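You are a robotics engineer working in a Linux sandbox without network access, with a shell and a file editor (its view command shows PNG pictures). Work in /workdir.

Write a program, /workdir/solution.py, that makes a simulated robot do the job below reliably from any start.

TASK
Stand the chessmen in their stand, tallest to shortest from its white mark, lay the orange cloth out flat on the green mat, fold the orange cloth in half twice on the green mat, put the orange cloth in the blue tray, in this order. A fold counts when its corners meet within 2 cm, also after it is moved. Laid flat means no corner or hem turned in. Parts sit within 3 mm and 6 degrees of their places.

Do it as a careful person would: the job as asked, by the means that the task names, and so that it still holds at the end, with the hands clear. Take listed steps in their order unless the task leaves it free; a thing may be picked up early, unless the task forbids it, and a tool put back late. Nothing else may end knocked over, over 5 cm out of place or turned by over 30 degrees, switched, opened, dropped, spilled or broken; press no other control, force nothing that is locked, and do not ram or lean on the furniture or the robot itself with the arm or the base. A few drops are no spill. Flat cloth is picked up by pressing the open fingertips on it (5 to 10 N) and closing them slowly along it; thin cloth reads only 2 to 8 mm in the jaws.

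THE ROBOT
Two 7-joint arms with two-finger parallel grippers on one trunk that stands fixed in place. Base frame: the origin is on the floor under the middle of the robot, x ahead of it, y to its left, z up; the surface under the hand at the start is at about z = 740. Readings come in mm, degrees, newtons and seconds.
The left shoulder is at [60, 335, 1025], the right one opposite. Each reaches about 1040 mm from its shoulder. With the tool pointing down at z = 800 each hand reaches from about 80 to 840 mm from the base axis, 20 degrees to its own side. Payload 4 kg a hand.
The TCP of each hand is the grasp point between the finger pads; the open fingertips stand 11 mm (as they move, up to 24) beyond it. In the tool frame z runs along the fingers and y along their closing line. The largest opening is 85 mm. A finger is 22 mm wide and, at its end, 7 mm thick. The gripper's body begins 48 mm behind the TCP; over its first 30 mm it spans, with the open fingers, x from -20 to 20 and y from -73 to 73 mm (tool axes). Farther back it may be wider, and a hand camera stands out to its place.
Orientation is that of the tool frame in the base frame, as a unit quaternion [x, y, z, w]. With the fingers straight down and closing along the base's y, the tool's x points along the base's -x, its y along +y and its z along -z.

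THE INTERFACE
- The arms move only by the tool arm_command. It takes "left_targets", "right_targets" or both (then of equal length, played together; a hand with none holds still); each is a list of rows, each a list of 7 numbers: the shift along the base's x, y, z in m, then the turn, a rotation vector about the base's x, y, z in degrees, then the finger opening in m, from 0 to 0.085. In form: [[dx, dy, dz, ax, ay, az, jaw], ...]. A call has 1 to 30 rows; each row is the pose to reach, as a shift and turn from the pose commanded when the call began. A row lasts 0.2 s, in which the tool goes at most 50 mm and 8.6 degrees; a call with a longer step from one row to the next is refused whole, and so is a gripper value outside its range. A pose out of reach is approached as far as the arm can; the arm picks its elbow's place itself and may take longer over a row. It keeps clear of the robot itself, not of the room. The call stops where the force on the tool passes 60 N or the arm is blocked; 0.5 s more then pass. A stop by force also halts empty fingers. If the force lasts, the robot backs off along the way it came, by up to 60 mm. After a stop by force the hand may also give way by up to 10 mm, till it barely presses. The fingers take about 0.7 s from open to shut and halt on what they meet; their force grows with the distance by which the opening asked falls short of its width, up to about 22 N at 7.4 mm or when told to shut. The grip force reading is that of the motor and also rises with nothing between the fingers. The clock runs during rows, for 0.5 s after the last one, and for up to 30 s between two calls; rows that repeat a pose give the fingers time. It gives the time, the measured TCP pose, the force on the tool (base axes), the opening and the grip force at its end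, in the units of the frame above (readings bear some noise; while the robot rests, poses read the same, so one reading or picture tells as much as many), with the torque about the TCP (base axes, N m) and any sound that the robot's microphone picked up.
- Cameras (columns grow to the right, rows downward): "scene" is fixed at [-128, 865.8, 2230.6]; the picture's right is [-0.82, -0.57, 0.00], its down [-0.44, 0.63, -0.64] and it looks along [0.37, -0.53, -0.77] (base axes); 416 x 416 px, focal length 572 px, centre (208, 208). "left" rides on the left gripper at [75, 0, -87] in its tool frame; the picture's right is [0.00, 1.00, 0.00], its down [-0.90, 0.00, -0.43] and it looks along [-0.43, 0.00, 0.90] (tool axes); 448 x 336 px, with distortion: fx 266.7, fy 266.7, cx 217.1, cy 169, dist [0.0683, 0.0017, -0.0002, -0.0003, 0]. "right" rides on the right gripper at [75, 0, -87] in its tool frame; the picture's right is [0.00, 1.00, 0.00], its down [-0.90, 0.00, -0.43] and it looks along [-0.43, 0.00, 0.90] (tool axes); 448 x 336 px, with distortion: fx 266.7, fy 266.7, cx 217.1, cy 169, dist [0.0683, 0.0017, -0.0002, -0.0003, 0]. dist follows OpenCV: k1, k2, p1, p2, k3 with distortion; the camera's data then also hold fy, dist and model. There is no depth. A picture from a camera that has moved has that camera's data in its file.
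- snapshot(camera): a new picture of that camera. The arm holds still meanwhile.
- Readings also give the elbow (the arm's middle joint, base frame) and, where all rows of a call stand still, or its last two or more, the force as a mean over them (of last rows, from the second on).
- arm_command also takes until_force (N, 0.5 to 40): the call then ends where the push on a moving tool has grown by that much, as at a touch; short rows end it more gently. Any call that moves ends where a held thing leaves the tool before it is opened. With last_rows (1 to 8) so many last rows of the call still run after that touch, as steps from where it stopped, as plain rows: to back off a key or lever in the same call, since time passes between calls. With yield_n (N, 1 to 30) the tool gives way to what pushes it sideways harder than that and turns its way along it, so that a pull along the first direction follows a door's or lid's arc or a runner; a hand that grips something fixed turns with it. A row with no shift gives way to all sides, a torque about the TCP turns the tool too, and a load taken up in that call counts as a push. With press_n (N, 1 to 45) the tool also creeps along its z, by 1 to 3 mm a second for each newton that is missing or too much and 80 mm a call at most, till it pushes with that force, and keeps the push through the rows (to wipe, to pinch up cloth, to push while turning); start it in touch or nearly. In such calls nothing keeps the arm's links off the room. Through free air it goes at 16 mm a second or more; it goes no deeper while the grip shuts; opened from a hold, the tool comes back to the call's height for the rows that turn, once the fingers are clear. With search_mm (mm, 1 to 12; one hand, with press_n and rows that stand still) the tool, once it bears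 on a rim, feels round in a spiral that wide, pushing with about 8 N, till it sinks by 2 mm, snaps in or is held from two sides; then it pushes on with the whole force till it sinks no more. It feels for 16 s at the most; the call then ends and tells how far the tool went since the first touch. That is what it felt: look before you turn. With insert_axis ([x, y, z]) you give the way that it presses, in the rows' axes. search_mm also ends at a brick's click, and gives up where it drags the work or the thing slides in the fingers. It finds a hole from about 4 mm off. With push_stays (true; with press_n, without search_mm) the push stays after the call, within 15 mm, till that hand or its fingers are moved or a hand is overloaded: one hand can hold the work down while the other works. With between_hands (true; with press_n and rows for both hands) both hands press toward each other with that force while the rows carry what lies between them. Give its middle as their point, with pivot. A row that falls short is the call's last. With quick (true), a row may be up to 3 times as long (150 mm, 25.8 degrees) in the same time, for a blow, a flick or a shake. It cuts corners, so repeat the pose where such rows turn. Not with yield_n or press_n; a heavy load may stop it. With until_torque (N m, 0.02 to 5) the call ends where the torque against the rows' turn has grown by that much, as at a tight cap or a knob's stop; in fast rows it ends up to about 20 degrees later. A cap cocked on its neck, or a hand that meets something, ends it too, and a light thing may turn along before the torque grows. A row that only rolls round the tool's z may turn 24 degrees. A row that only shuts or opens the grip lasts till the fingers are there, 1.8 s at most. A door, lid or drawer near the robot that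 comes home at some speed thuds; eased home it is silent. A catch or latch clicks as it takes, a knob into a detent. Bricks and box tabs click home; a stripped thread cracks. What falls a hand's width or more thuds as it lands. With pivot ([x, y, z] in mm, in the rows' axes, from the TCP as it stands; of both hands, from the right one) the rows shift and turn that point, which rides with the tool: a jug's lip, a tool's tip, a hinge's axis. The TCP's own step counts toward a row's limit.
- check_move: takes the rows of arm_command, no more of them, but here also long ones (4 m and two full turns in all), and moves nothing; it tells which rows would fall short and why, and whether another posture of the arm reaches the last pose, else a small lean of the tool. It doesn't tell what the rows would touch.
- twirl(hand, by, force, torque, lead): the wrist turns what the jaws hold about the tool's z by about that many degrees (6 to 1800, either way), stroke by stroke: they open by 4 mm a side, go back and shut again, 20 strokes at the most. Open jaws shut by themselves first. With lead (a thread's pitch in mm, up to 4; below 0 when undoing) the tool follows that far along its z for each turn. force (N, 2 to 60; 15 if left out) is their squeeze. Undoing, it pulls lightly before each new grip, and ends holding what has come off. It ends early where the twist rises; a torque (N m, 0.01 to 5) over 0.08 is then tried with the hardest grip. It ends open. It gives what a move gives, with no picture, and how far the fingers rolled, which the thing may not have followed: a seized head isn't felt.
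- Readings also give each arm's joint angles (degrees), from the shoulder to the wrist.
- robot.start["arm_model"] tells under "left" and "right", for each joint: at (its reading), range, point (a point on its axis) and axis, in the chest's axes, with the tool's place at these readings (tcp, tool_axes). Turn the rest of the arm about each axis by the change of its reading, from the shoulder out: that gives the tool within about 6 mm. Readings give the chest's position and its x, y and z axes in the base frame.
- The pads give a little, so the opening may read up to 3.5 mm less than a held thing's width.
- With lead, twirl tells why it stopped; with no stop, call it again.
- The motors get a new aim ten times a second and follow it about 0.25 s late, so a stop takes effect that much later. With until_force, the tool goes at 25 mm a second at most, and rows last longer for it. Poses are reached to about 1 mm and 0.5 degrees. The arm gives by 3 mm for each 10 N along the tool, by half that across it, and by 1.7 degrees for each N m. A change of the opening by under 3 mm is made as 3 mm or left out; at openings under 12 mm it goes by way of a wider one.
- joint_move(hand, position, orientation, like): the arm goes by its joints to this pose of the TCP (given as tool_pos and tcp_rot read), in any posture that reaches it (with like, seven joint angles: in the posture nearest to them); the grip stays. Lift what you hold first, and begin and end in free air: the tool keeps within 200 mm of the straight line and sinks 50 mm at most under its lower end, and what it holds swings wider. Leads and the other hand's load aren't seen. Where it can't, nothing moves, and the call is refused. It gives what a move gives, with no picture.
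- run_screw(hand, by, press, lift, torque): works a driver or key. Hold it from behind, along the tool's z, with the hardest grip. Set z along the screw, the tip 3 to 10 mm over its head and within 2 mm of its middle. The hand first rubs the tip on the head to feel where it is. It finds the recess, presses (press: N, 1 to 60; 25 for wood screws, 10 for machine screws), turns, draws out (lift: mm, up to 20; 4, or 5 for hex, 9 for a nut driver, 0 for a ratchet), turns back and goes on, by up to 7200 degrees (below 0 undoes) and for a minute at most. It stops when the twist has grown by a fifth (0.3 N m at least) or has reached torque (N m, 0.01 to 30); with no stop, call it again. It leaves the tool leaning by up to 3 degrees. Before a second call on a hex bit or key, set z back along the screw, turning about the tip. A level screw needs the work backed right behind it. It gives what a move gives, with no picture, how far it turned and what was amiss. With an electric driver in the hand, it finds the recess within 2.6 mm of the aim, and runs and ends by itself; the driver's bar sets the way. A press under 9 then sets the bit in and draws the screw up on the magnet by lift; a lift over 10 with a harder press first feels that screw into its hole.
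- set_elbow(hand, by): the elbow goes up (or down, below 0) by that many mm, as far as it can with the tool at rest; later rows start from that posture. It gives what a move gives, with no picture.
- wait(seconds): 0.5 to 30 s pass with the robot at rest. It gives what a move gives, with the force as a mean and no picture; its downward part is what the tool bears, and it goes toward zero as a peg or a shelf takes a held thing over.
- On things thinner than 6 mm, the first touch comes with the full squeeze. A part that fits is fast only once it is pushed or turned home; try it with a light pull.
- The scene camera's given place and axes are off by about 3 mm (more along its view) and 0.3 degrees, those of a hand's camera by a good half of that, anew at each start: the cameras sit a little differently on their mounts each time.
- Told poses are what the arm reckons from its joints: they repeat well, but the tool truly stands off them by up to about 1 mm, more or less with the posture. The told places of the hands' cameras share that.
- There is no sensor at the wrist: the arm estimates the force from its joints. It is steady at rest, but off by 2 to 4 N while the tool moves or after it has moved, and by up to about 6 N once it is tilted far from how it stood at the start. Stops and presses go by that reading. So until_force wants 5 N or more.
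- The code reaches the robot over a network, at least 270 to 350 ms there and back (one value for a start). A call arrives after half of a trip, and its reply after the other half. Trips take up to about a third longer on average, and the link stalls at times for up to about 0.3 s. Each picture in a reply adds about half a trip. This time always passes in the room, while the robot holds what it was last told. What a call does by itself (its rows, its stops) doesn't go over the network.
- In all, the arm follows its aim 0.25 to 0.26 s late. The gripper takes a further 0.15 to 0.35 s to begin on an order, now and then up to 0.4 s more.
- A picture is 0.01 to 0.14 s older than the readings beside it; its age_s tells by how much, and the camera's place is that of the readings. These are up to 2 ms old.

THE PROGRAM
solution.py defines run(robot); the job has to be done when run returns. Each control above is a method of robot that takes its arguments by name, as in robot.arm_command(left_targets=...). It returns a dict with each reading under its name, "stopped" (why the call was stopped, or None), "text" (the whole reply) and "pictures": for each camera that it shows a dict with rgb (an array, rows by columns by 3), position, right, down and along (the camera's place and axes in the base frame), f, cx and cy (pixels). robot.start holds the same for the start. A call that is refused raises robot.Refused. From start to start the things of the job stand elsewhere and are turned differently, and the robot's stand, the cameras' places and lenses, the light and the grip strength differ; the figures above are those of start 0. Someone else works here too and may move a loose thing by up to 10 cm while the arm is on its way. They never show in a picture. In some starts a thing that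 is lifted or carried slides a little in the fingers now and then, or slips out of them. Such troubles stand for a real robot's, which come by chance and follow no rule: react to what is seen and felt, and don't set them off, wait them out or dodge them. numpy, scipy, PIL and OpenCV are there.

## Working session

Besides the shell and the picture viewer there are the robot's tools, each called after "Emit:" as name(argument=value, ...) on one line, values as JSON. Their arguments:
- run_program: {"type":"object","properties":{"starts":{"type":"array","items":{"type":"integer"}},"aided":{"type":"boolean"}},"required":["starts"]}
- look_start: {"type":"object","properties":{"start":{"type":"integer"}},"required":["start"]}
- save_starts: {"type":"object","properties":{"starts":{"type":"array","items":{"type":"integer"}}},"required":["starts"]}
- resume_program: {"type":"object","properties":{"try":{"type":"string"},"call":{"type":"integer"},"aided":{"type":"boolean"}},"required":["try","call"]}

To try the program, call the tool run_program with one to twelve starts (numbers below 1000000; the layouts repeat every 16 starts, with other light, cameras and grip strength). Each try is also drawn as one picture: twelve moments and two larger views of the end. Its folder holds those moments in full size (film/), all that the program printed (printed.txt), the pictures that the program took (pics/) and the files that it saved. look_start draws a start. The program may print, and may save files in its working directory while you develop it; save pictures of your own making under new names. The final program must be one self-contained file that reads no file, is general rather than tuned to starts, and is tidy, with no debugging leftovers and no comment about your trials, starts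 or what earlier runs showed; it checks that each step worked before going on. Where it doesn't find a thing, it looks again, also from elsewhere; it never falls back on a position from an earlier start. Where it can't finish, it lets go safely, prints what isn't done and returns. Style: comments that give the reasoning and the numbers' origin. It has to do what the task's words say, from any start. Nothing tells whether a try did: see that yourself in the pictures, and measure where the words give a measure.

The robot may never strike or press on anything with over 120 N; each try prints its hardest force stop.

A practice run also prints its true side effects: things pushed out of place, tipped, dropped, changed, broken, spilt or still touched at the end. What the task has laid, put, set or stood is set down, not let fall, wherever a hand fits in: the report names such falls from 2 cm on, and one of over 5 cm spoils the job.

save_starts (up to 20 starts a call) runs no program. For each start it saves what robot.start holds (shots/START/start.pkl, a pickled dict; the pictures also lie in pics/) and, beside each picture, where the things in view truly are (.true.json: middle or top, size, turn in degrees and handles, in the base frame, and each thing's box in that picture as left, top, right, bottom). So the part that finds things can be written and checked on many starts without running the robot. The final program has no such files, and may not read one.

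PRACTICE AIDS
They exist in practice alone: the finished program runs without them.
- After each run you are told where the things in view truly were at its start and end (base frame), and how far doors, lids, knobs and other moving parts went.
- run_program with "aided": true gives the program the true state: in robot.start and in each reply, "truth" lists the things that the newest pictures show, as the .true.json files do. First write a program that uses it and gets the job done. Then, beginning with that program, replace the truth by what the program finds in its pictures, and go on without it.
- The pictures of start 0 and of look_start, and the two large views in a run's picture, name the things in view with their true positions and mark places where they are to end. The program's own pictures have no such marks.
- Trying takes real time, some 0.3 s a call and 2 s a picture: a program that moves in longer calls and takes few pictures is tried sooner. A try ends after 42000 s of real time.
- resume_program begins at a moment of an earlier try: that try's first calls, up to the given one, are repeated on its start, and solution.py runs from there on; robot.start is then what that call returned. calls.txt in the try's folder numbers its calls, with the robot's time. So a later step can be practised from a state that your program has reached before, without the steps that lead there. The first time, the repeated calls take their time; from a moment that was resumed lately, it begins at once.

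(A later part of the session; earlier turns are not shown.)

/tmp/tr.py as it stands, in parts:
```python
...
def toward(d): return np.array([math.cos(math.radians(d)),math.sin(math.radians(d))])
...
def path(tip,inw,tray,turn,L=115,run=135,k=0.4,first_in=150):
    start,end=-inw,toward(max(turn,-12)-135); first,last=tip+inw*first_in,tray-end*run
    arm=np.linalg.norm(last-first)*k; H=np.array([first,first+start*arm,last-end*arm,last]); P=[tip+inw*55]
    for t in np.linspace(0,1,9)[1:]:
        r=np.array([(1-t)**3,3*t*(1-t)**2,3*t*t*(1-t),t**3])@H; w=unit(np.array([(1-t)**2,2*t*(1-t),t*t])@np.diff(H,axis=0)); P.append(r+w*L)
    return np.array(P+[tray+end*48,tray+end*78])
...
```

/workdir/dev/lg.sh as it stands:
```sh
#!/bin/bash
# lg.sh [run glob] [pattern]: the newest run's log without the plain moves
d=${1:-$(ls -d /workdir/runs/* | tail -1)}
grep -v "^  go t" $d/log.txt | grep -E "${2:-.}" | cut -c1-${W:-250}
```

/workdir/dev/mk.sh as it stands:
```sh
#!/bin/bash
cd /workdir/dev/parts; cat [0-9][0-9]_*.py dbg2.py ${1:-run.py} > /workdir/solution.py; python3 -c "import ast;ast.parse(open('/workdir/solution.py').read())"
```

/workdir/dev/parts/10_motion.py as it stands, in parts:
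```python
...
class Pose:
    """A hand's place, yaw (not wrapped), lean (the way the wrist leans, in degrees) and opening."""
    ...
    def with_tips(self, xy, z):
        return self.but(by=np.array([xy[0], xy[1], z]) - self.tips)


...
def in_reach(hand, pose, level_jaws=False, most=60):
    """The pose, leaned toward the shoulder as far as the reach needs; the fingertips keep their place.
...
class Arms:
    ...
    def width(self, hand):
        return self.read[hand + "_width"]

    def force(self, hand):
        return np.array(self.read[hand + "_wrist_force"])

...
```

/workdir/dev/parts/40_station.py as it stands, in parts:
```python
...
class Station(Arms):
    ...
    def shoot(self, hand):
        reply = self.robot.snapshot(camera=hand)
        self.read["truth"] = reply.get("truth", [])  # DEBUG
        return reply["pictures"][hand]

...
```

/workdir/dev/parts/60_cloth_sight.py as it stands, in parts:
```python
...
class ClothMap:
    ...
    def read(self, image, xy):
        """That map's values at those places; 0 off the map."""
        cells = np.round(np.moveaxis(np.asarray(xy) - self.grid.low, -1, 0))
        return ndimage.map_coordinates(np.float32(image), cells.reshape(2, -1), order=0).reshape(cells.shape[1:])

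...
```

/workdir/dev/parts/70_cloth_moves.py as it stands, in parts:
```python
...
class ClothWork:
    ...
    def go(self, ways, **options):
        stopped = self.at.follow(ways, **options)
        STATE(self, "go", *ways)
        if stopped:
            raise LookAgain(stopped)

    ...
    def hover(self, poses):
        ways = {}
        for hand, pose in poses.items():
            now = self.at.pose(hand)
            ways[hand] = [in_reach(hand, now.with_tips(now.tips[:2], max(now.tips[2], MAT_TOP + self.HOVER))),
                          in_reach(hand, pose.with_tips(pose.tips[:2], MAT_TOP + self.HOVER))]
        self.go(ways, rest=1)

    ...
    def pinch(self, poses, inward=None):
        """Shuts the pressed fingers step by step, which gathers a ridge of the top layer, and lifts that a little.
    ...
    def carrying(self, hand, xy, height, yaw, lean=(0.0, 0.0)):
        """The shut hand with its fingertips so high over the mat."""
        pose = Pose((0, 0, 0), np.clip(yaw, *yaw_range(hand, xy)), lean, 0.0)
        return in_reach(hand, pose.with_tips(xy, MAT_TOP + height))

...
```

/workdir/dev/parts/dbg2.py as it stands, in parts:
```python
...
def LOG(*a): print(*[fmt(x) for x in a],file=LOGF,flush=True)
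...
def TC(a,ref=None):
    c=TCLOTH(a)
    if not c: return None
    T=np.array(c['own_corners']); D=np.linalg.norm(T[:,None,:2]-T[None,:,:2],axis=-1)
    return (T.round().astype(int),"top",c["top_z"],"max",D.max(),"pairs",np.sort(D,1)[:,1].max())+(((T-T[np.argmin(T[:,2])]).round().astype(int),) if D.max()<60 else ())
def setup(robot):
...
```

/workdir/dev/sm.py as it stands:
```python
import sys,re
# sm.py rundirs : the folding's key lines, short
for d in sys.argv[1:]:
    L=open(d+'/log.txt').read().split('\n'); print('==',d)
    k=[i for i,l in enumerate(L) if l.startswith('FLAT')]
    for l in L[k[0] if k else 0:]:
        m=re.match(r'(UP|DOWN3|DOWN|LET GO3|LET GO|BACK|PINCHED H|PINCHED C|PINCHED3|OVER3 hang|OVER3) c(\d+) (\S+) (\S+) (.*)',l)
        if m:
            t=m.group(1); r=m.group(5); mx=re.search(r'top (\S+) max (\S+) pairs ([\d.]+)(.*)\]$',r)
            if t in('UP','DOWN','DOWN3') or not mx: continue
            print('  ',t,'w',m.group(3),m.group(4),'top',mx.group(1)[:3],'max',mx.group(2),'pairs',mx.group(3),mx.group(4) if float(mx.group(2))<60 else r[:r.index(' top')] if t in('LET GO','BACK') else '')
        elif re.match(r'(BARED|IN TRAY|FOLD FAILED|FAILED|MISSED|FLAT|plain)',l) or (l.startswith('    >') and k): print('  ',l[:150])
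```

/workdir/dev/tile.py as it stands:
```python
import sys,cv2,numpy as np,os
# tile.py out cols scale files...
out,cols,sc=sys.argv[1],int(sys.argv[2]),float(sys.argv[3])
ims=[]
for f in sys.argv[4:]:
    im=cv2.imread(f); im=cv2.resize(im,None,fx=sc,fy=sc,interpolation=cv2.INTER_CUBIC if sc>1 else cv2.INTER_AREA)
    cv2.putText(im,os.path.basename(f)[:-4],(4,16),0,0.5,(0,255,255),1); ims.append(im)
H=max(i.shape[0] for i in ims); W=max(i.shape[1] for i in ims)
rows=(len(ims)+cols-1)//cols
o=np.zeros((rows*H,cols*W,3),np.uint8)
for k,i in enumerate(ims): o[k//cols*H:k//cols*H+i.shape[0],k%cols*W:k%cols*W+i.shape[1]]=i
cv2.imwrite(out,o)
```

```bash
cd /workdir && python3 dev/sm.py runs/086_start6[4678] runs/086_start7[0349] runs/087* | cut -c1-220; grep -E "OUTLINE|^MAP" runs/086_start74/log.txt | cut -c1-260 | tail -24
```

```text
== runs/086_start64
   FLAT
   LET GO w 22.00 21.70 top 751 max 297.01 pairs 3.00 [[[399 -230 745] [401 64 745] [401 63 747] [399 -233 747]]
   plain [149.6 302.5] 0.98 0
   BACK w 22.00 50.50 top 763 max 287.00 pairs 8.06 [[[402 -225 745] [401 62 745] [402 54 747] [402 -220 747]]
   BARED [4.09 0.93] [15.07 31.91]
   PINCHED H w 2.70 50.50 top 779 max 252.07 pairs 6.32 
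   PINCHED C w 2.70 4.60 top 788 max 251.07 pairs 4.47 
   LET GO w 21.70 22.40 top 761 max 9.00 pairs 5.00  [[1 5 1] [0 9 2] [0 5 4] [0 0 0]]
   plain [149.5 160.5] 0.97 0
   PINCHED3 w 21.70 3.40 top 786 max 7.00 pairs 5.39  [[2 2 1] [0 7 2] [0 0 4] [0 0 0]]
   OVER3 hang w 21.70 3.40 top 963 max 33.84 pairs 19.00  [[0 0 0] [-3 7 4] [-22 -2 10] [-22 -21 5]]
   LET GO3 w 21.70 22.00 top 786 max 36.40 pairs 13.60  [[0 0 0] [5 2 1] [-6 -19 4] [-17 -27 0]]
   IN TRAY [-86.2 -92.2] [79. 81.7] 5.48
   plain [160.4 173.1] 0.90 0
== runs/086_start66
   FLAT
   LET GO w 22.40 22.00 top 751 max 297.00 pairs 3.16 [[[403 -133 746] [403 161 749] [404 164 745] [404 -131 745]]
   plain [147.6 301.5] 0.99 0
   BACK w 22.40 50.40 top 765 max 289.00 pairs 13.60 [[[405 -117 747] [408 149 750] [404 162 745] [405 -127 745]]
   BARED [5.06 4.93] [33.73 21.92]
   PINCHED H w 2.40 50.40 top 781 max 250.03 pairs 11.18 
   PINCHED C w 2.40 4.00 top 791 max 250.13 pairs 10.30 
   LET GO w 22.00 22.00 top 763 max 16.28 pairs 7.62  [[0 0 0] [6 9 10] [3 16 1] [3 6 0]]
   plain [151.8 159.8] 0.95 0
   PINCHED3 w 22.00 3.50 top 783 max 16.49 pairs 7.28  [[0 0 0] [6 9 10] [4 16 1] [2 7 0]]
   OVER3 hang w 22.00 3.50 top 963 max 49.52 pairs 23.35  [[-34 -36 7] [-11 -2 9] [0 0 0] [-17 -20 0]]
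   LET GO3 w 22.00 21.60 top 779 max 62.63 pairs 31.02 
   IN TRAY [-95.9 -102.4] [80.1 65.7] 8.13
   plain [172. 163.2] 0.87 0
   FOLD FAILED the cloth doesn't lie folded in the tray
== runs/086_start67
   FLAT
   LET GO w 22.40 22.00 top 751 max 295.00 pairs 0.00 [[[354 209 751] [354 209 745] [354 -86 745] [354 -86 747]]
   plain [149.2 298. ] 0.99 0
   BACK w 22.40 50.00 top 764 max 292.00 pairs 14.32 [[[359 198 757] [354 208 745] [354 -84 745] [357 -70 747]]
   BARED [-0.16 -4.83] [27.20 16.14]
   PINCHED H w 2.10 50.00 top 777 max 248.00 pairs 13.00 
   PINCHED C w 2.10 2.10 top 794 max 249.02 pairs 12.21 
   LET GO w 22.00 22.00 top 768 max 19.70 pairs 8.00  [[-13 7 15] [-18 8 4] [0 8 1] [0 0 0]]
   plain [162.5 158.4] 0.91 0
   PINCHED3 w 22.00 1.50 top 774 max 17.89 pairs 8.06  [[-14 6 10] [-16 8 2] [1 8 2] [0 0 0]]
   OVER3 w 22.00 1.50 top 855 max 8.06 pairs 5.83  [[1 2 16] [1 8 6] [6 5 2] [0 0 0]]
== runs/086_start68
   FLAT
   LET GO w 22.30 22.30 top 758 max 300.01 pairs 7.28 [[[404 -189 745] [405 -183 747] [401 111 754] [399 104 745]]
   plain [149.8 305.2] 0.96 0
   BACK w 22.30 50.40 top 763 max 292.03 pairs 16.76 [[[404 -188 745] [409 -172 748] [402 100 754] [400 104 745]]
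   BARED [-4.18 -5.52] [13.84 15.15]
   PINCHED H w 2.10 50.40 top 779 max 253.02 pairs 14.76 
   PINCHED C w 2.10 2.30 top 793 max 252.05 pairs 15.00 
   LET GO w 22.10 22.30 top 771 max 19.65 pairs 10.82  [[-6 9 2] [0 0 0] [-11 3 17] [-19 5 0]]
== runs/086_start70
   FLAT
   LET GO w 22.40 22.40 top 756 max 297.02 pairs 4.12 [[[504 110 747] [504 108 745] [501 -187 745] [500 -183 749]]
   plain [148.2 293. ] 0.98 0
   BACK w 22.40 50.00 top 765 max 294.02 pairs 19.24 [[[507 98 749] [504 108 746] [501 -186 745] [504 -167 750]]
   BARED [-4.81 -5.09] [15.21 14.82]
   PINCHED H w 2.10 50.00 top 782 max 252.00 pairs 16.16 
   PINCHED C w 2.10 2.50 top 794 max 253.02 pairs 14.32 
   LET GO w 22.00 22.40 top 768 max 13.04 pairs 7.28  [[1 3 12] [-12 4 4] [-5 6 2] [0 0 0]]
   plain [154. 152.] 0.96 0
   PINCHED3 w 22.00 3.60 top 785 max 11.18 pairs 5.39  [[1 3 11] [-10 5 5] [-5 7 2] [0 0 0]]
   OVER3 hang w 22.00 3.60 top 967 max 24.21 pairs 15.30  [[4 17 21] [7 2 6] [0 0 0] [-11 -2 6]]
   LET GO3 w 22.00 22.40 top 784 max 24.04 pairs 14.56  [[0 0 0] [3 21 3] [-8 19 6] [-14 4 9]]
   IN TRAY [-97.6 -101.4] [73. 62.7] 11.89
   plain [159.2 151.1] 0.93 112
   FOLD FAILED the cloth doesn't lie folded in the tray
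== runs/086_start73
   FLAT
   LET GO w 22.50 22.50 top 754 max 299.00 pairs 6.00 [[[402 210 745] [402 204 747] [402 -89 747] [402 -86 745]]
   plain [148. 296.] 0.99 0
   BACK w 22.50 50.00 top 769 max 289.00 pairs 14.32 [[[402 207 745] [405 193 747] [404 -74 747] [403 -82 745]]
   BARED [3.00 2.44] [27.00 18.00]
   PINCHED H w 2.10 50.00 top 769 max 252.03 pairs 13.93 
   PINCHED C w 1.70 2.30 top 792 max 256.01 pairs 12.65 
   LET GO w 21.60 22.50 top 772 max 19.21 pairs 16.40  [[-1 18 2] [12 15 4] [0 0 0] [10 13 1]]
   plain [150.1 157.5] 0.97 0
   PINCHED3 w 21.60 2.70 top 784 max 24.70 pairs 17.49  [[8 16 5] [21 13 6] [0 0 0] [9 15 3]]
   OVER3 hang w 21.60 2.70 top 965 max 71.87 pairs 69.64 
   LET GO3 w 21.60 21.60 top 779 max 96.77 pairs 88.57 
   IN TRAY [-103.2 -100.4] [84.9 72.1] 2.53
   plain [187.7 170.1] 0.80 15
   FOLD FAILED the cloth doesn't lie folded in the tray
== runs/086_start74
   FLAT
   LET GO w 22.30 22.30 top 751 max 299.00 pairs 8.06 [[[503 -236 745] [507 56 745] [503 63 746] [501 -231 746]]
   plain [150. 296.3] 0.98 0
   BACK w 22.30 50.40 top 762 max 278.00 pairs 5.10 [[[508 -226 745] [509 49 745] [508 52 746] [509 -221 747]]
   BARED [12.26 10.76] [16.29 30.78]
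   BACK w 44.40 50.40 top 768 max 275.00 pairs 8.94 [[[508 -226 745] [509 49 745] [508 49 747] [512 -218 747]]
   BARED [2.32 4.73] [11.26 36.70]
   BACK w 44.40 50.40 top 769 max 274.00 pairs 12.65 [[[509 -226 745] [510 48 745] [509 48 747] [513 -214 747]]
   BARED [0.26 2.15] [13.24 32.78]
   PINCHED H w 1.70 50.40 top 782 max 242.02 pairs 9.85 
   PINCHED C w 1.70 1.90 top 796 max 240.03 pairs 13.45 
   LET GO w 21.60 22.10 top 771 max 14.42 pairs 8.25  [[-8 12 3] [-8 2 4] [-1 8 4] [0 0 0]]
   plain [151.6 155.3] 0.95 0
   PINCHED3 w 21.60 2.40 top 783 max 15.00 pairs 8.06  [[-9 12 2] [-10 4 3] [-4 4 6] [0 0 0]]
   OVER3 w 21.60 2.40 top 867 max 15.30 pairs 8.06  [[-3 15 2] [-7 8 3] [-5 3 5] [0 0 0]]
   LET GO3 w 21.60 22.30 top 772 max 24.00 pairs 8.25  [[0 0 0] [-8 2 5] [-24 0 4] [-18 -3 0]]
== runs/086_start79
   FLAT
   LET GO w 22.00 22.00 top 753 max 300.00 pairs 3.16 [[[453 15 749] [453 12 745] [452 -285 745] [451 -282 746]]
   plain [147. 297.5] 0.98 0
   BACK w 22.00 50.00 top 763 max 285.02 pairs 7.07 [[[455 2 750] [453 7 745] [456 -278 745] [457 -271 747]]
   BARED [8.12 5.90] [17.11 34.90]
   PINCHED H w 0.00 50.00 top 764 max 282.04 pairs 31.02 
   BARED [1.25 -0.12] [7.10 25.88]
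   BACK w 44.10 50.40 top 763 max 282.06 pairs 29.41 [[[454 -3 749] [451 4 745] [457 -278 745] [448 -250 745]]
   BARED [0.12 -0.38] [12.11 37.88]
   PINCHED H w 2.10 50.40 top 780 max 248.10 pairs 20.10 
   PINCHED C w 2.10 2.10 top 794 max 248.03 pairs 19.03 
   LET GO w 22.00 22.00 top 764 max 16.12 pairs 14.32  [[-13 8 6] [-14 8 2] [-13 6 1] [0 0 0]]
   plain [151.8 151.5] 0.96 0
   PINCHED3 w 22.00 3.10 top 782 max 15.81 pairs 14.32  [[0 0 5] [0 3 2] [0 0 0] [13 -6 0]]
   OVER3 hang w 22.00 3.10 top 962 max 21.02 pairs 17.69  [[-9 19 9] [3 6 4] [0 0 0] [-14 -1 9]]
   LET GO3 w 22.00 22.00 top 768 max 25.55 pairs 15.62  [[-3 -10 6] [0 0 0] [-10 -6 4] [-13 -22 0]]
   IN TRAY [-95.3 -101.3] [71.5 63.7] 6.99
   plain [156.9 160.1] 0.93 0
== runs/087_start58
   BACK w 30.00 50.40 top 767 max 295.03 pairs 15.30 [[[501 -236 748] [497 59 745] [500 50 747] [504 -221 757]]
   BARED [-1.06 -1.92] [17.93 18.91]
   PINCHED H w 1.90 50.40 top 782 max 253.02 pairs 13.93 
   PINCHED C w 1.90 3.10 top 791 max 258.03 pairs 14.32 
   LET GO w 22.10 22.10 top 763 max 14.32 pairs 6.08  [[-1 6 1] [3 14 1] [4 12 4] [0 0 0]]
   plain [151.6 154. ] 0.96 0
   PINCHED3 w 22.10 6.00 top 783 max 14.56 pairs 6.08  [[-1 6 1] [4 14 1] [4 11 4] [0 0 0]]
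MAP 7 scan t508 open 0.99 [[[464 71] 0.99 F e2] [[751 -235] 0.99 F e1] [[761 64] 0.99 F e5]] | [[[750 -234 745] [756 61 755] [462 72 745] [477 -211 745]] 758.00 0.99]
OUTLINE 0.99 [297.2 420. 298.3] 25
MAP 8 scan t558 open 0.99 [[[454 57] 0.99 F e1] [[750 56] 0.99 F e5] [[756 -239] 0.99 F e3] [[465 -241] 0.59 F e15]] | [[[453 57 745] [746 53 756] [753 -238 750] [465 -226 763]] 763.00 1.00]
OUTLINE 0.99 [295.9 422.3 294.8] 0
MAP 9 scan t611 open 0.99 [[[464 69] 0.99 F e2] [[753 -237] 0.99 F e0] [[761 59] 0.99 F e6]] | [[[753 -237 745] [756 57 755] [463 71 745] [479 -212 745]] 756.00 1.00]
OUTLINE 0.99 [297.5 421. 296. ] 23
MAP 10 scan t662 open 0.99 [[[458 63] 0.99 F e2] [[754 56] 0.99 F e7] [[756 -239] 0.99 F e2] [[465 -233] 0.50 F e13]] | [[[457 64 745] [748 53 756] [754 -238 750] [465 -220 763]] 763.00 1.00]
OUTLINE 0.99 [295.9 423.9 295.2] 0
MAP 11 scan t711 open 0.99 [[[462 66] 0.99 F e2] [[756 -237] 0.99 F e1] [[759 59] 0.99 F e6]] | [[[755 -237 745] [753 56 755] [461 68 745] [479 -212 745]] 756.00 1.00]
OUTLINE 0.99 [296.7 422.4 295.7] 24
MAP 12 scan t764 open 0.99 [[[458 64] 0.99 F e2] [[753 58] 0.99 F e7] [[756 -236] 0.99 F e2] [[460 -227] 0.53 F e10] [[463 -230] 0.51 F e11]] | [[[457 65 745] [747 55 756] [754 -236 749] [465 -219 763]] 763.00 0.99]
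OUTLINE 0.99 [295. 422.4 294.5] 0
MAP 13 scan t814 open 0.99 [[[458 63] 0.99 F e2] [[459 -232] 0.99 F e3] [[755 -238] 0.99 F e1] [[755 56] 0.99 F e5]] | [[[754 -238 745] [751 53 753] [457 64 745] [458 -229 745]] 755.00 1.00]
OUTLINE 0.99 [297.1 294.9 295.6 293.7] 0
MAP 14 scan t875 open 1.00 [[[457 -234] 0.99 F e2] [[458 62] 0.99 F e2] [[754 -240] 0.99 F e1] [[757 57] 0.99 F e4]] | [[[753 -240 745] [753 55 751] [457 64 745] [456 -232 745]] 753.00 1.00]
OUTLINE 1.00 [298.9 296.3 296.9 296.9] 0
MAP 15 scan t940 open 0.50 [[[503 -234] 0.99 F e2] [[505 63] 0.99 F e2]] | [[[503 -236 745] [507 56 745] [503 63 746] [501 -231 746]] 751.00 0.53]
MAP 16 hem t963 open 0.04 [[[514 -82] 0.20  e131]] | [[[508 -226 745] [509 49 745] [508 52 746] [509 -221 747]] 762.00 0.50]
MAP 17 hem t993 open 0.04 [[[551 -81] 0.39  e137] [[567 -70] 0.26  e132] [[549 -84] 0.23  e139]] | [[[508 -226 745] [509 49 745] [508 49 747] [512 -218 747]] 768.00 0.50]
MAP 18 hem t1023 open 0.04 [[[570 -70] 0.25  e133]] | [[[509 -226 745] [510 48 745] [509 48 747] [513 -214 747]] 769.00 0.49]
MAP 19 scan t1084 open 0.26 [[[519 21] 0.50  e3]] | [[[509 24 748] [509 14 749] [516 20 749] [517 12 745]] 771.00 0.26]
MAP 20 stack t1088 open 0.05 [[[520 20] 0.50  e4]] | [[[509 24 748] [509 14 749] [516 20 749] [517 12 745]] 771.00 0.26]
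MAP 21 stack t1094 open 0.05 [[[517 16] 0.74  e4]] | [[[509 24 748] [509 14 749] [516 20 749] [517 12 745]] 771.00 0.26]
MAP 22 scan t1152 open 0.26 [[[630 -308] 0.68 F e4] [[613 -311] 0.50  e3] [[621 -409] 0.35  e95]] | [[[634 -311 745] [626 -309 750] [610 -311 749] [616 -314 745]] 772.00 0.27]
```

```bash
cd /workdir && grep -n "MAP\|pinch\|lifted\|kite\|LOOK" runs/086_start77/log.txt | sed -n '1,30p' | cut -c1-260; awk '/^MAP 2 /{f=1} f{print; n++} n>14{exit}' runs/086_start77/log.txt | cut -c1-200; ls runs/086_start77/map_00[1-4]*; ls runs/086_start77/film
```

```text
31:LOOK AGAIN stopped in row 4 (left hand): the held thing left the tool; the commanded pose is now the measured one brass t136 [528.4 227.7 900.2] w0.0 | [[[524. 282. 750.] -90.00] [[525. 387. 792.] 0] [[524. 345. 787.] 0] [[525. 259. 768.] 95] [[377. 296. 76
55:LOOK AGAIN stopped in row 3 (left hand): the held thing left the tool; the commanded pose is now the measured one brass t254 [413.7 -4.7 900.3] w0.0 | [[[524. 282. 750.] -90.00] [[525. 387. 792.] 0] [[524. 345. 787.] 0] [[414. -4. 774.] 0] [[377. 296. 765.]
122:MAP 1 scan t510 open 0.24 [[[555 -412] 0.57 F e33] [[656 -389] 0.23  e74]] | [[[540 -345 741] [588 -419 755] [703 -331 770] [669 -264 748]] 811.00 0.26]
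125:MAP 2 close t516 open 0.10 [] | [[[540 -345 741] [588 -419 755] [703 -331 770] [669 -264 748]] 811.00 0.26]
129:  pinch t531 r [579 -390 767] y-133 l0 F [1.8 -1.5 6.6] w5.1
130:  lifted t533 r [577 -388 791] y-133 l0 F [1.2 0.6 -0.2] w2.7
133:kite
136:MAP 3 scan t551 open 0.36 [[[411 -73] 0.99 F e4] [[440 -67] 0.47  e29]] | [[[587 -172 750] [575 -167 745] [432 -29 745] [413 -77 745]] 806.00 0.35]
139:MAP 4 close t566 open 0.10 [[[413 -76] 0.99 F e1] [[439 -70] 0.46  e27]] | [[[587 -172 750] [575 -167 745] [432 -29 745] [413 -77 745]] 796.00 0.37]
143:  pinch t578 r [445 -85 770] y-199 l0 F [0.8 0.5 6.8] w0.0
144:  lifted t580 r [444 -86 792] y-199 l0 F [0.6 -0.6 0.3] w0.0
150:  pinch t593 r [444 -86 770] y-199 l0 F [0.3 -0.3 6. ] w4.3
151:  lifted t595 r [443 -87 795] y-199 l0 F [0.1 0.3 1. ] w2.3
154:kite
157:MAP 5 scan t615 open 0.54 [[[386 12] 0.94 F e8]] | [[[479 -84 745] [391 5 757] [491 -128 745] [655 -260 786]] 792.00 0.55]
162:  pinch t633 l [422 -141 770] y153 l0 F [-0.9 -0.6 6.8] w3.1
163:  lifted t635 l [421 -138 791] y153 l0 F [0.3 2. -0.2] w2.7
178:MAP 6 scan t667 open 0.54 [[[357 -217] 0.99 F e4] [[597 -234] 0.78 F e7] [[340 26] 0.48 F e8] [[577 -203] 0.41  e32] [[465 60] 0.41  e122]] | [[[357 -213 753] [347 30 754] [396 -60 778] [598 -227 754]] 792.00 0.54]
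189:  pinch t696 l [364 21 769] y58 l1 F [-1.5 0.9 6.1] w30.4 r [374 -194 769] y-93 l1 F [1.6 -0.2 7.9] w3.9
191:  lifted t698 l [363 24 794] y58 l0 F [-1. 1.4 -1.5] w30.4 r [372 -194 794] y-93 l0 F [0.5 -0.7 0. ] w2.7
209:MAP 7 scan t726 open 0.29 [[[592 -243] 0.84 F e10] [[357 -174] 0.53  e12] [[333 -270] 0.50  e18] [[330 -181] 0.26  e30] [[372 -121] 0.25  e43]] | [[[599 -250 751] [363 -163 772] [341 -209 748] [329 -252 771]] 783.00 0.32]
219:  pinch t743 l [353 -256 773] y163 l0 F [0.2 0.7 6.6] w4.3 r [570 -224 770] y-1 l1 F [-1.4 1.6 8. ] w5.1
221:  lifted t746 l [350 -255 796] y163 l0 F [-1.6 2.2 0.6] w3.5 r [569 -227 793] y-1 l0 F [0.1 -0.1 -0.7] w2.3
238:MAP 8 scan t774 open 0.35 [[[436 -29] 0.99 F e2] [[517 39] 0.99 F e1] [[582 -10] 0.63  e43] [[527 -51] 0.59  e92] [[585 39] 0.50  e7]] | [[[576 -239 772] [437 -27 745] [518 40 745] [580 33 771]] 783.00 0.36]
253:MAP 9 close t793 open 0.08 [[[386 -15] 0.99 F e1]] | [[[557 -246 761] [385 -15 745] [491 40 755] [574 30 755]] 787.00 0.50]
260:  pinch t802 r [417 -20 770] y-192 l0 F [0.8 -0.8 5.6] w0.0
262:  lifted t804 r [416 -21 788] y-192 l0 F [-0.1 -0.3 0. ] w0.0
272:  pinch t817 r [418 -20 769] y-192 l0 F [0. -0.2 6.3] w3.1
274:  lifted t819 r [416 -22 794] y-192 l0 F [1.1 -1.6 -1.6] w2.3
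280:kite
MAP 2 close t516 open 0.10 [] | [[[540 -345 741] [588 -419 755] [703 -331 770] [669 -264 748]] 811.00 0.26]
  go t518 r [577 -389 860] y-132 l0 F [0.3 -0.7 -0.3] w50.3
  go t520 r [577 -388 764] y-133 l0 F [1. 0.3 1.3] w50.3
  press t522 r [578 -389 763] y-133 l0 F [0.9 -0.7 6.2] w51.1
  pinch t531 r [579 -390 767] y-133 l0 F [1.8 -1.5 6.6] w5.1
  lifted t533 r [577 -388 791] y-133 l0 F [1.2 0.6 -0.2] w2.7
  go t540 r [327 46 1168] y-45 l8 F [1.3 -0.2 -0.7] w2.7
  go t545 r [625 -245 802] y-45 l0 F [0.4 1. -0.3] w2.7
kite
  go t548 l [370 -80 944] y-0 l0 F [-0.6 0.3 -1.1] w84.6
  go t551 l [524 -79 943] y0 l0 F [0.5 2.8 1.7] w84.6
MAP 3 scan t551 open 0.36 [[[411 -73] 0.99 F e4] [[440 -67] 0.47  e29]] | [[[587 -172 750] [575 -167 745] [432 -29 745] [413 -77 745]] 806.00 0.35]
  let go t560 r [625 -244 893] y-45 l0 F [0.1 0.6 -0.5] w44.9
  go t566 r [441 -84 860] y-199 l0 F [0.6 0.3 -0.2] w49.5
MAP 4 close t566 open 0.10 [[[413 -76] 0.99 F e1] [[439 -70] 0.46  e27]] | [[[587 -172 750] [575 -167 745] [432 -29 745] [413 -77 745]] 796.00 0.37]
runs/086_start77/map_001_scan.jpg
runs/086_start77/map_001_scan.pkl
runs/086_start77/map_002_close.jpg
runs/086_start77/map_003_scan.jpg
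runs/086_start77/map_003_scan.pkl
runs/086_start77/map_004_close.jpg
00_0s.png
01_36s.png
02_75s.png
03_127s.png
04_181s.png
05_256s.png
06_354s.png
07_497s.png
08_659s.png
09_817s.png
10_959s.png
11_1088s.png
```

```bash
cd /workdir && d=runs/086_start77; grep -n snapshot $d/calls.txt | awk '$2>490 && $2<570'; python3 - <<'E'
import glob,json,os
for f in sorted(glob.glob('/workdir/runs/086_start77/pics/*.json')):
    j=json.load(open(f)); 
    n=int(os.path.basename(f)[:3])
    if 'right' in f and n>150 and n<340: print(os.path.basename(f),[round(x) for x in j.get('position',[0])], end='; ')
E
```

```text
284:284 497.4 s snapshot
286:286 500.0 s snapshot
288:288 502.4 s snapshot
290:290 504.9 s snapshot
292:292 508.5 s snapshot
294:294 510.8 s snapshot
296:296 516.4 s snapshot
306:306 548.8 s snapshot
308:308 551.2 s snapshot
314:314 566.8 s snapshot
328_right.json [546, -288, 1147]; 330_right.json [485, -40, 1147]; 332_right.json [295, -62, 1147]; 334_right.json [296, -268, 1148]; 336_right.json [520, -341, 1030]; 338_right.json [645, -342, 1030]; 
```

```bash
cd /workdir && d=runs/086_start77; ls $d/pics | awk -F_ '$1>=336 && $1<=362' | grep png | tr '\n' ' '; python3 dev/tile.py dev/v.png 3 1.0 $(ls $d/pics/*.png | awk -F/ '{split($NF,a,"_"); if (a[1]>=336 && a[1]<=362) print}' | head -6)
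```

```text
336_right.png 338_right.png 340_right.png 351_left.png 353_left.png 360_right.png 
```

View /workdir/dev/v.png

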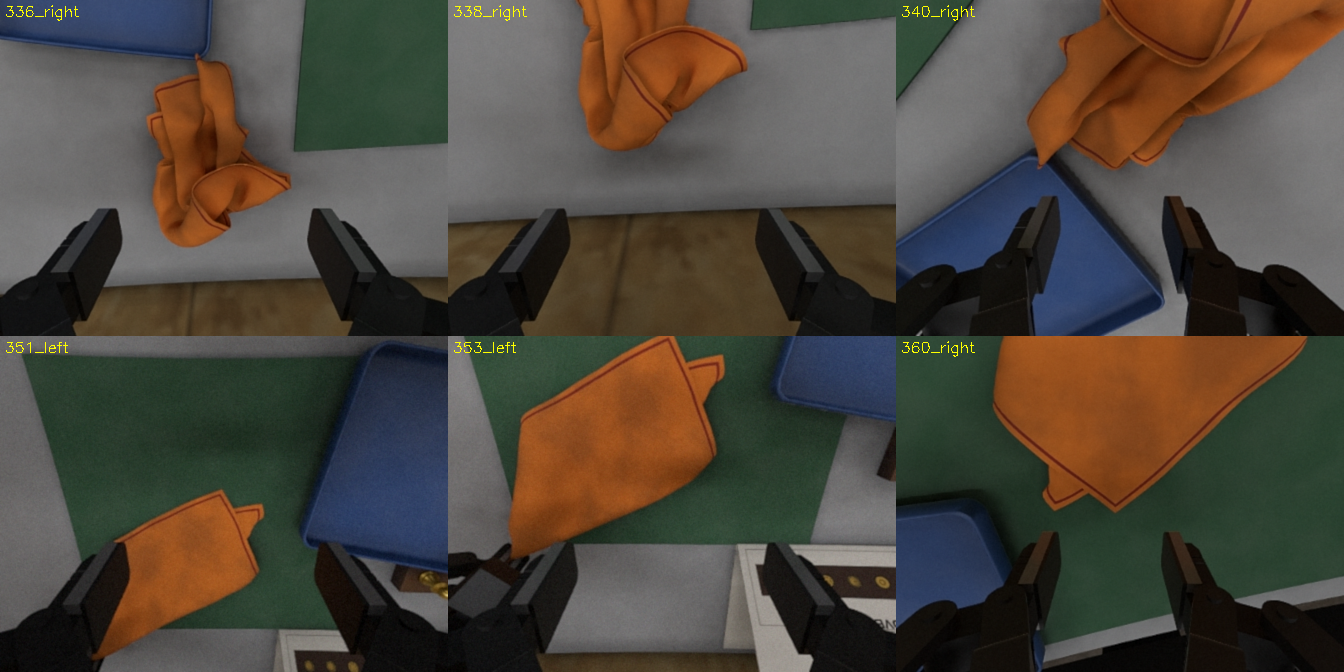

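```bash
cd /workdir && ls -d runs/*_start13 runs/*_start61 runs/*_start45 runs/*_start29; for d in runs/035_start13 runs/038_start13 runs/059_start61; do echo == $d; awk '/^MAP 1 /{f=1} f{print; n++} n>15{exit}' $d/log.txt | cut -c1-210; done
```

```text
runs/031_start45
runs/035_start13
runs/036_start13
runs/038_start13
runs/059_start61
== runs/035_start13
MAP 1 scan t64 open 0.25 [[[553 -410] 0.74 F e36] [[676 -256] 0.71 F e11] [[660 -385] 0.45  e69] [[658 -389] 0.38  e74] [[643 -338] 0.36  e61]] | [[[540 -345 741] [588 -419 755] [703 -331 770] [669 -264 748]] 8
OUTLINE 0.25 [159.1 96.4 159.8 169.4] [139 32 31 27 24 16 16] [True False False False]
  go t70 r [667 -287 860] y-109 l0 F [-0.3 -0.8 1.8] w50.3
MAP 2 close t70 open 0.05 [[[679 -273] 0.97 F e14]] | [[[540 -345 741] [588 -419 755] [703 -331 770] [669 -264 748]] 811.00 0.26]
  go t72 r [667 -304 859] y-110 l0 F [0.5 -0.7 -0.1] w50.3
MAP 3 close t72 open 0.08 [[[677 -271] 0.99 F e11]] | [[[540 -345 741] [588 -419 755] [703 -331 770] [669 -264 748]] 811.00 0.26]
  go t73 r [668 -301 860] y-109 l0 F [0.7 -0.9 0.3] w50.3
  go t75 r [667 -301 763] y-109 l0 F [0.8 -0.5 3.5] w50.3
  press t77 r [668 -302 763] y-109 l0 F [1.1 0.1 6.7] w50.3
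  pinch t79 r [669 -302 767] y-108 l1 F [2. 0.6 7.1] w3.7
  lifted t82 r [666 -302 789] y-108 l0 F [0.5 0.2 0.5] w3.3
  go t89 r [323 52 1188] y-45 l10 F [0.8 -0.4 -1.1] w3.3
  go t96 r [626 -245 803] y-45 l0 F [0.4 1. 0.4] w3.3
  go t100 l [318 -80 944] y0 l0 F [0.1 0.2 -1.3] w85.1
  go t102 l [428 -80 944] y0 l0 F [0.8 1.4 -0.8] w85.1
  go t105 l [536 -80 945] y-0 l0 F [1. -0.8 2.1] w85.1
== runs/038_start13
MAP 1 scan t67 open 0.25 [[[676 -255] 0.81 F e12] [[555 -412] 0.66 F e34] [[655 -389] 0.49  e74] [[657 -386] 0.41  e72] [[550 -357] 0.26  e16]] | [[[540 -345 741] [588 -419 755] [703 -331 770] [669 -264 748]] 8
OUTLINE 0.25 [198.3 198.3] 284
  go t78 r [666 -286 859] y-287 l0 F [0.3 0.3 0.2] w50.3
MAP 2 close t78 open 0.08 [[[676 -252] 0.50 F e14]] | [[[540 -345 741] [588 -419 755] [703 -331 770] [669 -264 748]] 811.00 0.26]
  go t79 r [666 -286 860] y-287 l0 F [-0.5 -0.5 1. ] w50.3
  go t81 r [666 -285 763] y-287 l0 F [1. -0.4 2. ] w50.3
  press t83 r [667 -285 761] y-287 l0 F [0.7 0.3 6.1] w50.3
  pinch t91 r [666 -284 764] y-287 l0 F [-2.2 1.5 6.4] w5.9
  lifted t93 r [666 -286 789] y-287 l0 F [0.9 -1. -1.5] w3.7
  go t105 r [329 48 1167] y-45 l8 F [0. -0.4 1.1] w3.7
  go t110 r [625 -245 803] y-45 l0 F [0.6 1.2 0.8] w3.7
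kite
  go t113 l [371 -80 944] y0 l0 F [0.7 -0.9 -2.4] w85.1
  go t116 l [524 -79 943] y0 l0 F [0. 1.2 0.3] w85.1
MAP 3 scan t116 open 0.31 [[[468 -71] 0.26  e48]] | [[[513 -55 753] [487 29 759] [541 -178 745] [631 -249 788]] 824.00 0.29]
double [0.00 1.00 8.50 8.50 12.00]
== runs/059_start61
MAP 1 scan t287 open 0.24 [[[557 -413] 0.57 F e32] [[662 -392] 0.39  e73]] | [[[540 -345 741] [588 -419 755] [703 -331 770] [669 -264 748]] 811.00 0.26]
OUTLINE 0.24 [] 460
  go t293 r [577 -388 860] y-145 l0 F [0.1 -0.5 -1.1] w50.5
MAP 2 close t293 open 0.10 [[[559 -410] 0.34 F e31] [[554 -357] 0.24  e18]] | [[[540 -345 741] [588 -419 755] [703 -331 770] [669 -264 748]] 811.00 0.26]
  go t295 r [577 -388 860] y-145 l0 F [0.7 0. -0.2] w50.5
  go t297 r [577 -388 764] y-145 l0 F [-0.5 0.6 1.2] w50.5
  press t299 r [578 -388 763] y-145 l0 F [-2.3 -0.6 6.1] w51.2
  pinch t303 r [577 -387 767] y-145 l0 F [-0.7 2. 7.2] w2.8
  lifted t305 r [577 -388 791] y-145 l0 F [1. 0.5 -1.1] w2.8
  go t313 r [328 48 1168] y-45 l8 F [-0.2 0.4 0.1] w2.8
  go t319 r [625 -244 803] y-45 l0 F [-0.4 -1.1 -0.1] w2.8
kite
  go t322 l [371 -79 944] y-0 l0 F [1.1 1.5 0.8] w85.2
  go t325 l [524 -78 944] y0 l0 F [1. 0.6 -0.5] w85.2
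MAP 3 scan t325 open 0.32 [[[389 -112] 0.99 F e2] [[440 -44] 0.34 F e4] [[443 -76] 0.27  e34] [[491 -49] 0.20  e55]] | [[[624 -200 748] [566 -158 746] [437 -42 771] [390 -110 746]] 815.00 0.32]
  let go t334 r [624 -243 892] y-45 l0 F [0.3 0.6 -0.6] w44.8ls: cannot access 'runs/*_start29': No such file or directory
```

```bash
cd /workdir && cat > dev/parts/e10.py <<'E'
def TR(w,tag):
    at=w.at; at.shoot('scene'); t=[x for x in at.read['truth'] if 'tray' in x['name']]
    LOG(tag,at.pose('right').p,at.force('right'),at.width('right'),[(x['centre'],x['yaw'],x.get('tilt')) for x in t],TC(at))
def run(robot):
    at,w=setup(robot)
    TR(w,'start')
    pose=in_reach('right',Pose((0,0,0),-133,jaw=50).with_tips((577,-388),740))
    w.hover({'right':pose}); w.pinch({'right':pose}); TR(w,'pinched')
    for h in (50,80,120,160,200,250,300,400):
        w.go({'right':[w.carrying('right',(577,-388),h,-133)]},rest=2); TR(w,'h%d'%h); at.shoot('right')
    for xy in ((540,-320),(500,-250),(450,-160)):
        w.go({'right':[w.carrying('right',xy,400,-133)]},rest=2); TR(w,'move')
E
bash dev/mk.sh e10.py
```

```text
(no output)
```

Emit:
run_program(starts=[13], aided=true)

```text
start 13: the program crashed; ended at 18 s after 8 calls; force stops 0; side effects: none; picture: runs/088_start13/film.png
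truly, at the start (base frame, mm): walnut display stand middle [526.0, 282.0, 750.0], turned -90.0 degrees; brass king middle [452.0, 253.0, 780.0], turned -95.0 degrees; brass queen middle [369.0, 173.0, 775.0], turned -166.0 degrees; brass bishop middle [319.0, 184.0, 770.0], turned 99.0 degrees; brass rook middle [377.0, 296.0, 765.0], turned 82.0 degrees; brass pawn middle [384.0, 125.0, 761.0], turned -10.0 degrees; brass pawn middle [346.0, 224.0, 761.0], turned -69.0 degrees; orange cloth middle [657.0, -364.0, 759.0], its own corners [[540.0, -345.0, 741.0], [588.0, -419.0, 755.0], [703.0, -331.0, 770.0], [669.0, -264.0, 748.0]], 26% lying open; green mat top [462.0, -80.0, 744.0], turned 90.0 degrees; blue tray top [425.0, -435.0, 744.0], turned 82.0 degrees; blue tray middle [425.0, -435.0, 752.0], turned -98.0 degrees; chessmen leaflet middle [736.0, 220.0, 873.0], turned -90.0 degrees
truly, at the end (base frame, mm): walnut display stand middle [526.0, 282.0, 750.0], turned -90.0 degrees; brass king middle [452.0, 253.0, 780.0], turned -95.0 degrees; brass queen middle [369.0, 173.0, 775.0], turned -166.0 degrees; brass bishop middle [319.0, 184.0, 770.0], turned 99.0 degrees; brass rook middle [377.0, 296.0, 765.0], turned 82.0 degrees; brass pawn middle [384.0, 125.0, 761.0], turned -10.0 degrees; brass pawn middle [346.0, 224.0, 761.0], turned -69.0 degrees; orange cloth middle [657.0, -364.0, 759.0], its own corners [[540.0, -345.0, 741.0], [588.0, -419.0, 755.0], [703.0, -331.0, 770.0], [669.0, -264.0, 748.0]], 26% lying open; green mat top [462.0, -80.0, 744.0], turned 90.0 degrees; blue tray top [425.0, -435.0, 744.0], turned 82.0 degrees; blue tray middle [425.0, -435.0, 752.0], turned -98.0 degrees
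Traceback (most recent call last):
  File "solution.py", line 2093, in run
    TR(w,'start')
    ~~^^^^^^^^^^^
  File "solution.py", line 2090, in TR
    LOG(tag,at.pose('right').p,at.force('right'),at.width('right'),[(x['centre'],x['yaw'],x.get('tilt')) for x in t],TC(at))
                                                                     ~^^^^^^^^^^
KeyError: 'centre'
```

```bash
cd /workdir && sed -i "s/for x in t\],TC/for x in t if 'centre' in x],TC/" dev/parts/e10.py && bash dev/mk.sh e10.py
```

```text
(no output)
```

Emit:
run_program(starts=[13], aided=true)

```text
start 13: the program ran to its end; ended at 57 s after 44 calls; force stops 0; side effects: polishing cloth is still touched; picture: runs/089_start13/film.png
truly, at the start (base frame, mm): walnut display stand middle [526.0, 282.0, 750.0], turned -90.0 degrees; brass king middle [452.0, 253.0, 780.0], turned -95.0 degrees; brass queen middle [369.0, 173.0, 775.0], turned -166.0 degrees; brass bishop middle [319.0, 184.0, 770.0], turned 99.0 degrees; brass rook middle [377.0, 296.0, 765.0], turned 82.0 degrees; brass pawn middle [384.0, 125.0, 761.0], turned -10.0 degrees; brass pawn middle [346.0, 224.0, 761.0], turned -69.0 degrees; orange cloth middle [657.0, -364.0, 759.0], its own corners [[540.0, -345.0, 741.0], [588.0, -419.0, 755.0], [703.0, -331.0, 770.0], [669.0, -264.0, 748.0]], 26% lying open; green mat top [462.0, -80.0, 744.0], turned 90.0 degrees; blue tray top [425.0, -435.0, 744.0], turned 82.0 degrees; blue tray middle [425.0, -435.0, 752.0], turned -98.0 degrees; chessmen leaflet middle [736.0, 220.0, 873.0], turned -90.0 degrees
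truly, at the end (base frame, mm): walnut display stand middle [526.0, 282.0, 750.0], turned -90.0 degrees; brass king middle [452.0, 253.0, 780.0], turned -95.0 degrees; brass queen middle [369.0, 173.0, 775.0], turned -166.0 degrees; brass bishop middle [319.0, 184.0, 770.0], turned 99.0 degrees; brass rook middle [377.0, 296.0, 765.0], turned 82.0 degrees; brass pawn middle [384.0, 125.0, 761.0], turned -10.0 degrees; brass pawn middle [346.0, 224.0, 761.0], turned -69.0 degrees; orange cloth middle [474.0, -135.0, 1044.0], its own corners [[444.0, -160.0, 1038.0], [437.0, -106.0, 1055.0], [484.0, -118.0, 893.0], [481.0, -107.0, 907.0]], 14% lying open; green mat top [462.0, -80.0, 744.0], turned 90.0 degrees; blue tray top [541.0, -386.0, 744.0], turned 77.0 degrees
```

```bash
cd /workdir && bash dev/lg.sh | cut -c1-220; python3 dev/tile.py dev/v.png 4 0.75 $(ls runs/089_start13/pics/*_right.png | tail -8)
```

```text
setup [462.00 -80.00] [425. -435.] -8.00 829
start [382.2 -199.8 1039.7] [2.3 1.1 0.8] 85.10 [[[425.00 -435.00 752.00] -98.00 0]] [[[540 -345 741] [588 -419 755] [703 -331 770] [669 -264 748]] top 811.00 max 174.89 pairs 88.20]
  press t26 r [578 -389 764] y-133 l0 F [0.6 -0.3 6.1] w50.3
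  pinch t30 r [578 -389 767] y-133 l0 F [2.2 -1.1 6.5] w2.2
  lifted t31 r [577 -388 792] y-133 l0 F [0.2 -1.7 -0.5] w2.2
pinched [577.4 -387.5 792.3] [0.2 -1.7 -0.5] 2.20 [[[425.00 -435.00 752.00] -98.00 0]] [[[540 -345 741] [582 -415 761] [701 -333 769] [670 -263 744]] top 807.00 max 175.64 pairs 81.63]
h50 [576.5 -389. 817.5] [1.3 -0.3 1.4] 2.20 [[[425.00 -435.00 752.00] -98.00 0]] [[[540 -345 741] [560 -400 741] [694 -336 770] [674 -264 743]] top 815.00 max 177.46 pairs 74.73]
h80 [577.7 -387.7 848.4] [0.9 0.8 1.1] 2.20 [[[425.00 -435.00 752.00] -98.00 0]] [[[540 -345 741] [567 -314 741] [688 -341 770] [679 -267 742]] top 846.00 max 159.39 pairs 74.55]
h120 [576.5 -388.2 887.3] [0.7 -0.6 -0.9] 2.20 [[[444.00 -459.00 758.00] -109.00 3]] [[[575 -402 752] [588 -336 764] [661 -373 741] [686 -270 741]] top 885.00 max 172.47 pairs 105.99]
h160 [577.4 -387.6 928.2] [1. -1.3 -0.8] 2.20 [[[441.00 -459.00 779.00] -107.00 16]] [[[570 -403 795] [578 -327 808] [666 -346 741] [693 -263 742]] top 925.00 max 186.36 pairs 87.28]
h200 [576.5 -387.8 967.6] [1.3 0.4 -0.6] 2.20 [[[454.00 -453.00 799.00] -104.00 27]] [[[582 -401 835] [573 -321 852] [637 -340 741] [650 -298 741]] top 965.00 max 123.42 pairs 80.50]
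h250 [577.2 -387.7 1017.8] [-0.8 0.5 -0.7] 2.20 [[[470.00 -445.00 825.00] -99.00 36]] [[[588 -400 889] [574 -324 900] [591 -384 741] [612 -319 761]] top 1015.00 max 84.48 pairs 38.33]
h300 [576.6 -388.3 1068.6] [0.6 0.4 -0.8] 2.20 [[[541.00 -386.00 752.00] -103.00 0]] [[[576 -391 939] [565 -326 951] [592 -384 787] [576 -339 809]] top 1065.00 max 65.92 pairs 17.46]
h400 [573.3 -387.9 1167.4] [1.4 -0.9 0.1] 2.20 [[[541.00 -386.00 752.00] -103.00 0]] [[[581 -397 1038] [568 -327 1051] [616 -338 890] [616 -318 906]] top 1165.00 max 86.41 pairs 68.60]
move [537.1 -319.8 1168.4] [-0.2 -0.6 0. ] 2.20 [[[541.00 -386.00 752.00] -103.00 0]] [[[535 -319 1036] [519 -259 1059] [557 -244 896] [566 -231 911]] top 1167.00 max 93.30 pairs 62.10]
move [497. -251.3 1169.1] [1.3 -0.1 2.2] 2.20 [[[541.00 -386.00 752.00] -103.00 0]] [[[494 -248 1037] [479 -190 1060] [515 -174 898] [522 -166 911]] top 1168.00 max 86.65 pairs 59.91]
move [446.8 -160.9 1169.3] [0.5 -0.9 -0.6] 2.20 [] [[[443 -157 1038] [430 -101 1060] [463 -84 899] [473 -80 911]] top 1169.00 max 82.64 pairs 57.49]
```

View /workdir/dev/v.png

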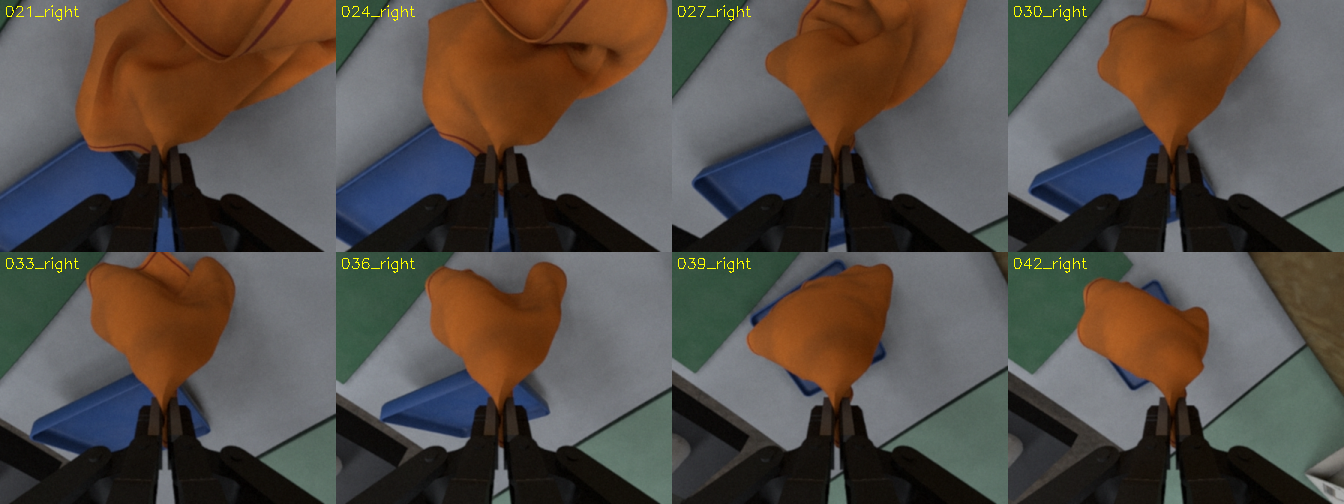

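```bash
cd /workdir && python3 - <<'E'
s=open('dev/parts/e10.py').read()
s=s[:s.index('    for h in (50')]+'''    for d in (60,100,130,160,190):
        w.go({'right':[w.carrying('right',np.array((577,-388))+toward(25)*d,30,-133)]},rest=2); TR(w,'d%d'%d)
    for h in (100,200,300,400):
        w.go({'right':[w.carrying('right',np.array((577,-388))+toward(25)*150,h,-133)]},rest=2); TR(w,'h%d'%h)
'''
open('dev/parts/e10.py','w').write(s)
E
bash dev/mk.sh e10.py
```

```text
(no output)
```

Emit:
run_program(starts=[13], aided=true)

```text
start 13: the program ran to its end; ended at 55 s after 32 calls; force stops 0; side effects: polishing cloth is still touched; picture: runs/090_start13/film.png
truly, at the start (base frame, mm): walnut display stand middle [526.0, 282.0, 750.0], turned -90.0 degrees; brass king middle [452.0, 253.0, 780.0], turned -95.0 degrees; brass queen middle [369.0, 173.0, 775.0], turned -166.0 degrees; brass bishop middle [319.0, 184.0, 770.0], turned 99.0 degrees; brass rook middle [377.0, 296.0, 765.0], turned 82.0 degrees; brass pawn middle [384.0, 125.0, 761.0], turned -10.0 degrees; brass pawn middle [346.0, 224.0, 761.0], turned -69.0 degrees; orange cloth middle [657.0, -364.0, 759.0], its own corners [[540.0, -345.0, 741.0], [588.0, -419.0, 755.0], [703.0, -331.0, 770.0], [669.0, -264.0, 748.0]], 26% lying open; green mat top [462.0, -80.0, 744.0], turned 90.0 degrees; blue tray top [425.0, -435.0, 744.0], turned 82.0 degrees; blue tray middle [425.0, -435.0, 752.0], turned -98.0 degrees; chessmen leaflet middle [736.0, 220.0, 873.0], turned -90.0 degrees
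truly, at the end (base frame, mm): walnut display stand middle [526.0, 282.0, 750.0], turned -90.0 degrees; brass king middle [452.0, 253.0, 780.0], turned -95.0 degrees; brass queen middle [369.0, 173.0, 775.0], turned -166.0 degrees; brass bishop middle [319.0, 184.0, 770.0], turned 99.0 degrees; brass rook middle [377.0, 296.0, 765.0], turned 82.0 degrees; brass pawn middle [384.0, 125.0, 761.0], turned -10.0 degrees; brass pawn middle [346.0, 224.0, 761.0], turned -69.0 degrees; orange cloth middle [742.0, -319.0, 1047.0], its own corners [[707.0, -314.0, 1045.0], [698.0, -305.0, 1090.0], [718.0, -344.0, 901.0], [764.0, -298.0, 903.0]], 14% lying open; green mat top [462.0, -80.0, 744.0], turned 90.0 degrees; blue tray top [554.0, -386.0, 744.0], turned 72.0 degrees
```

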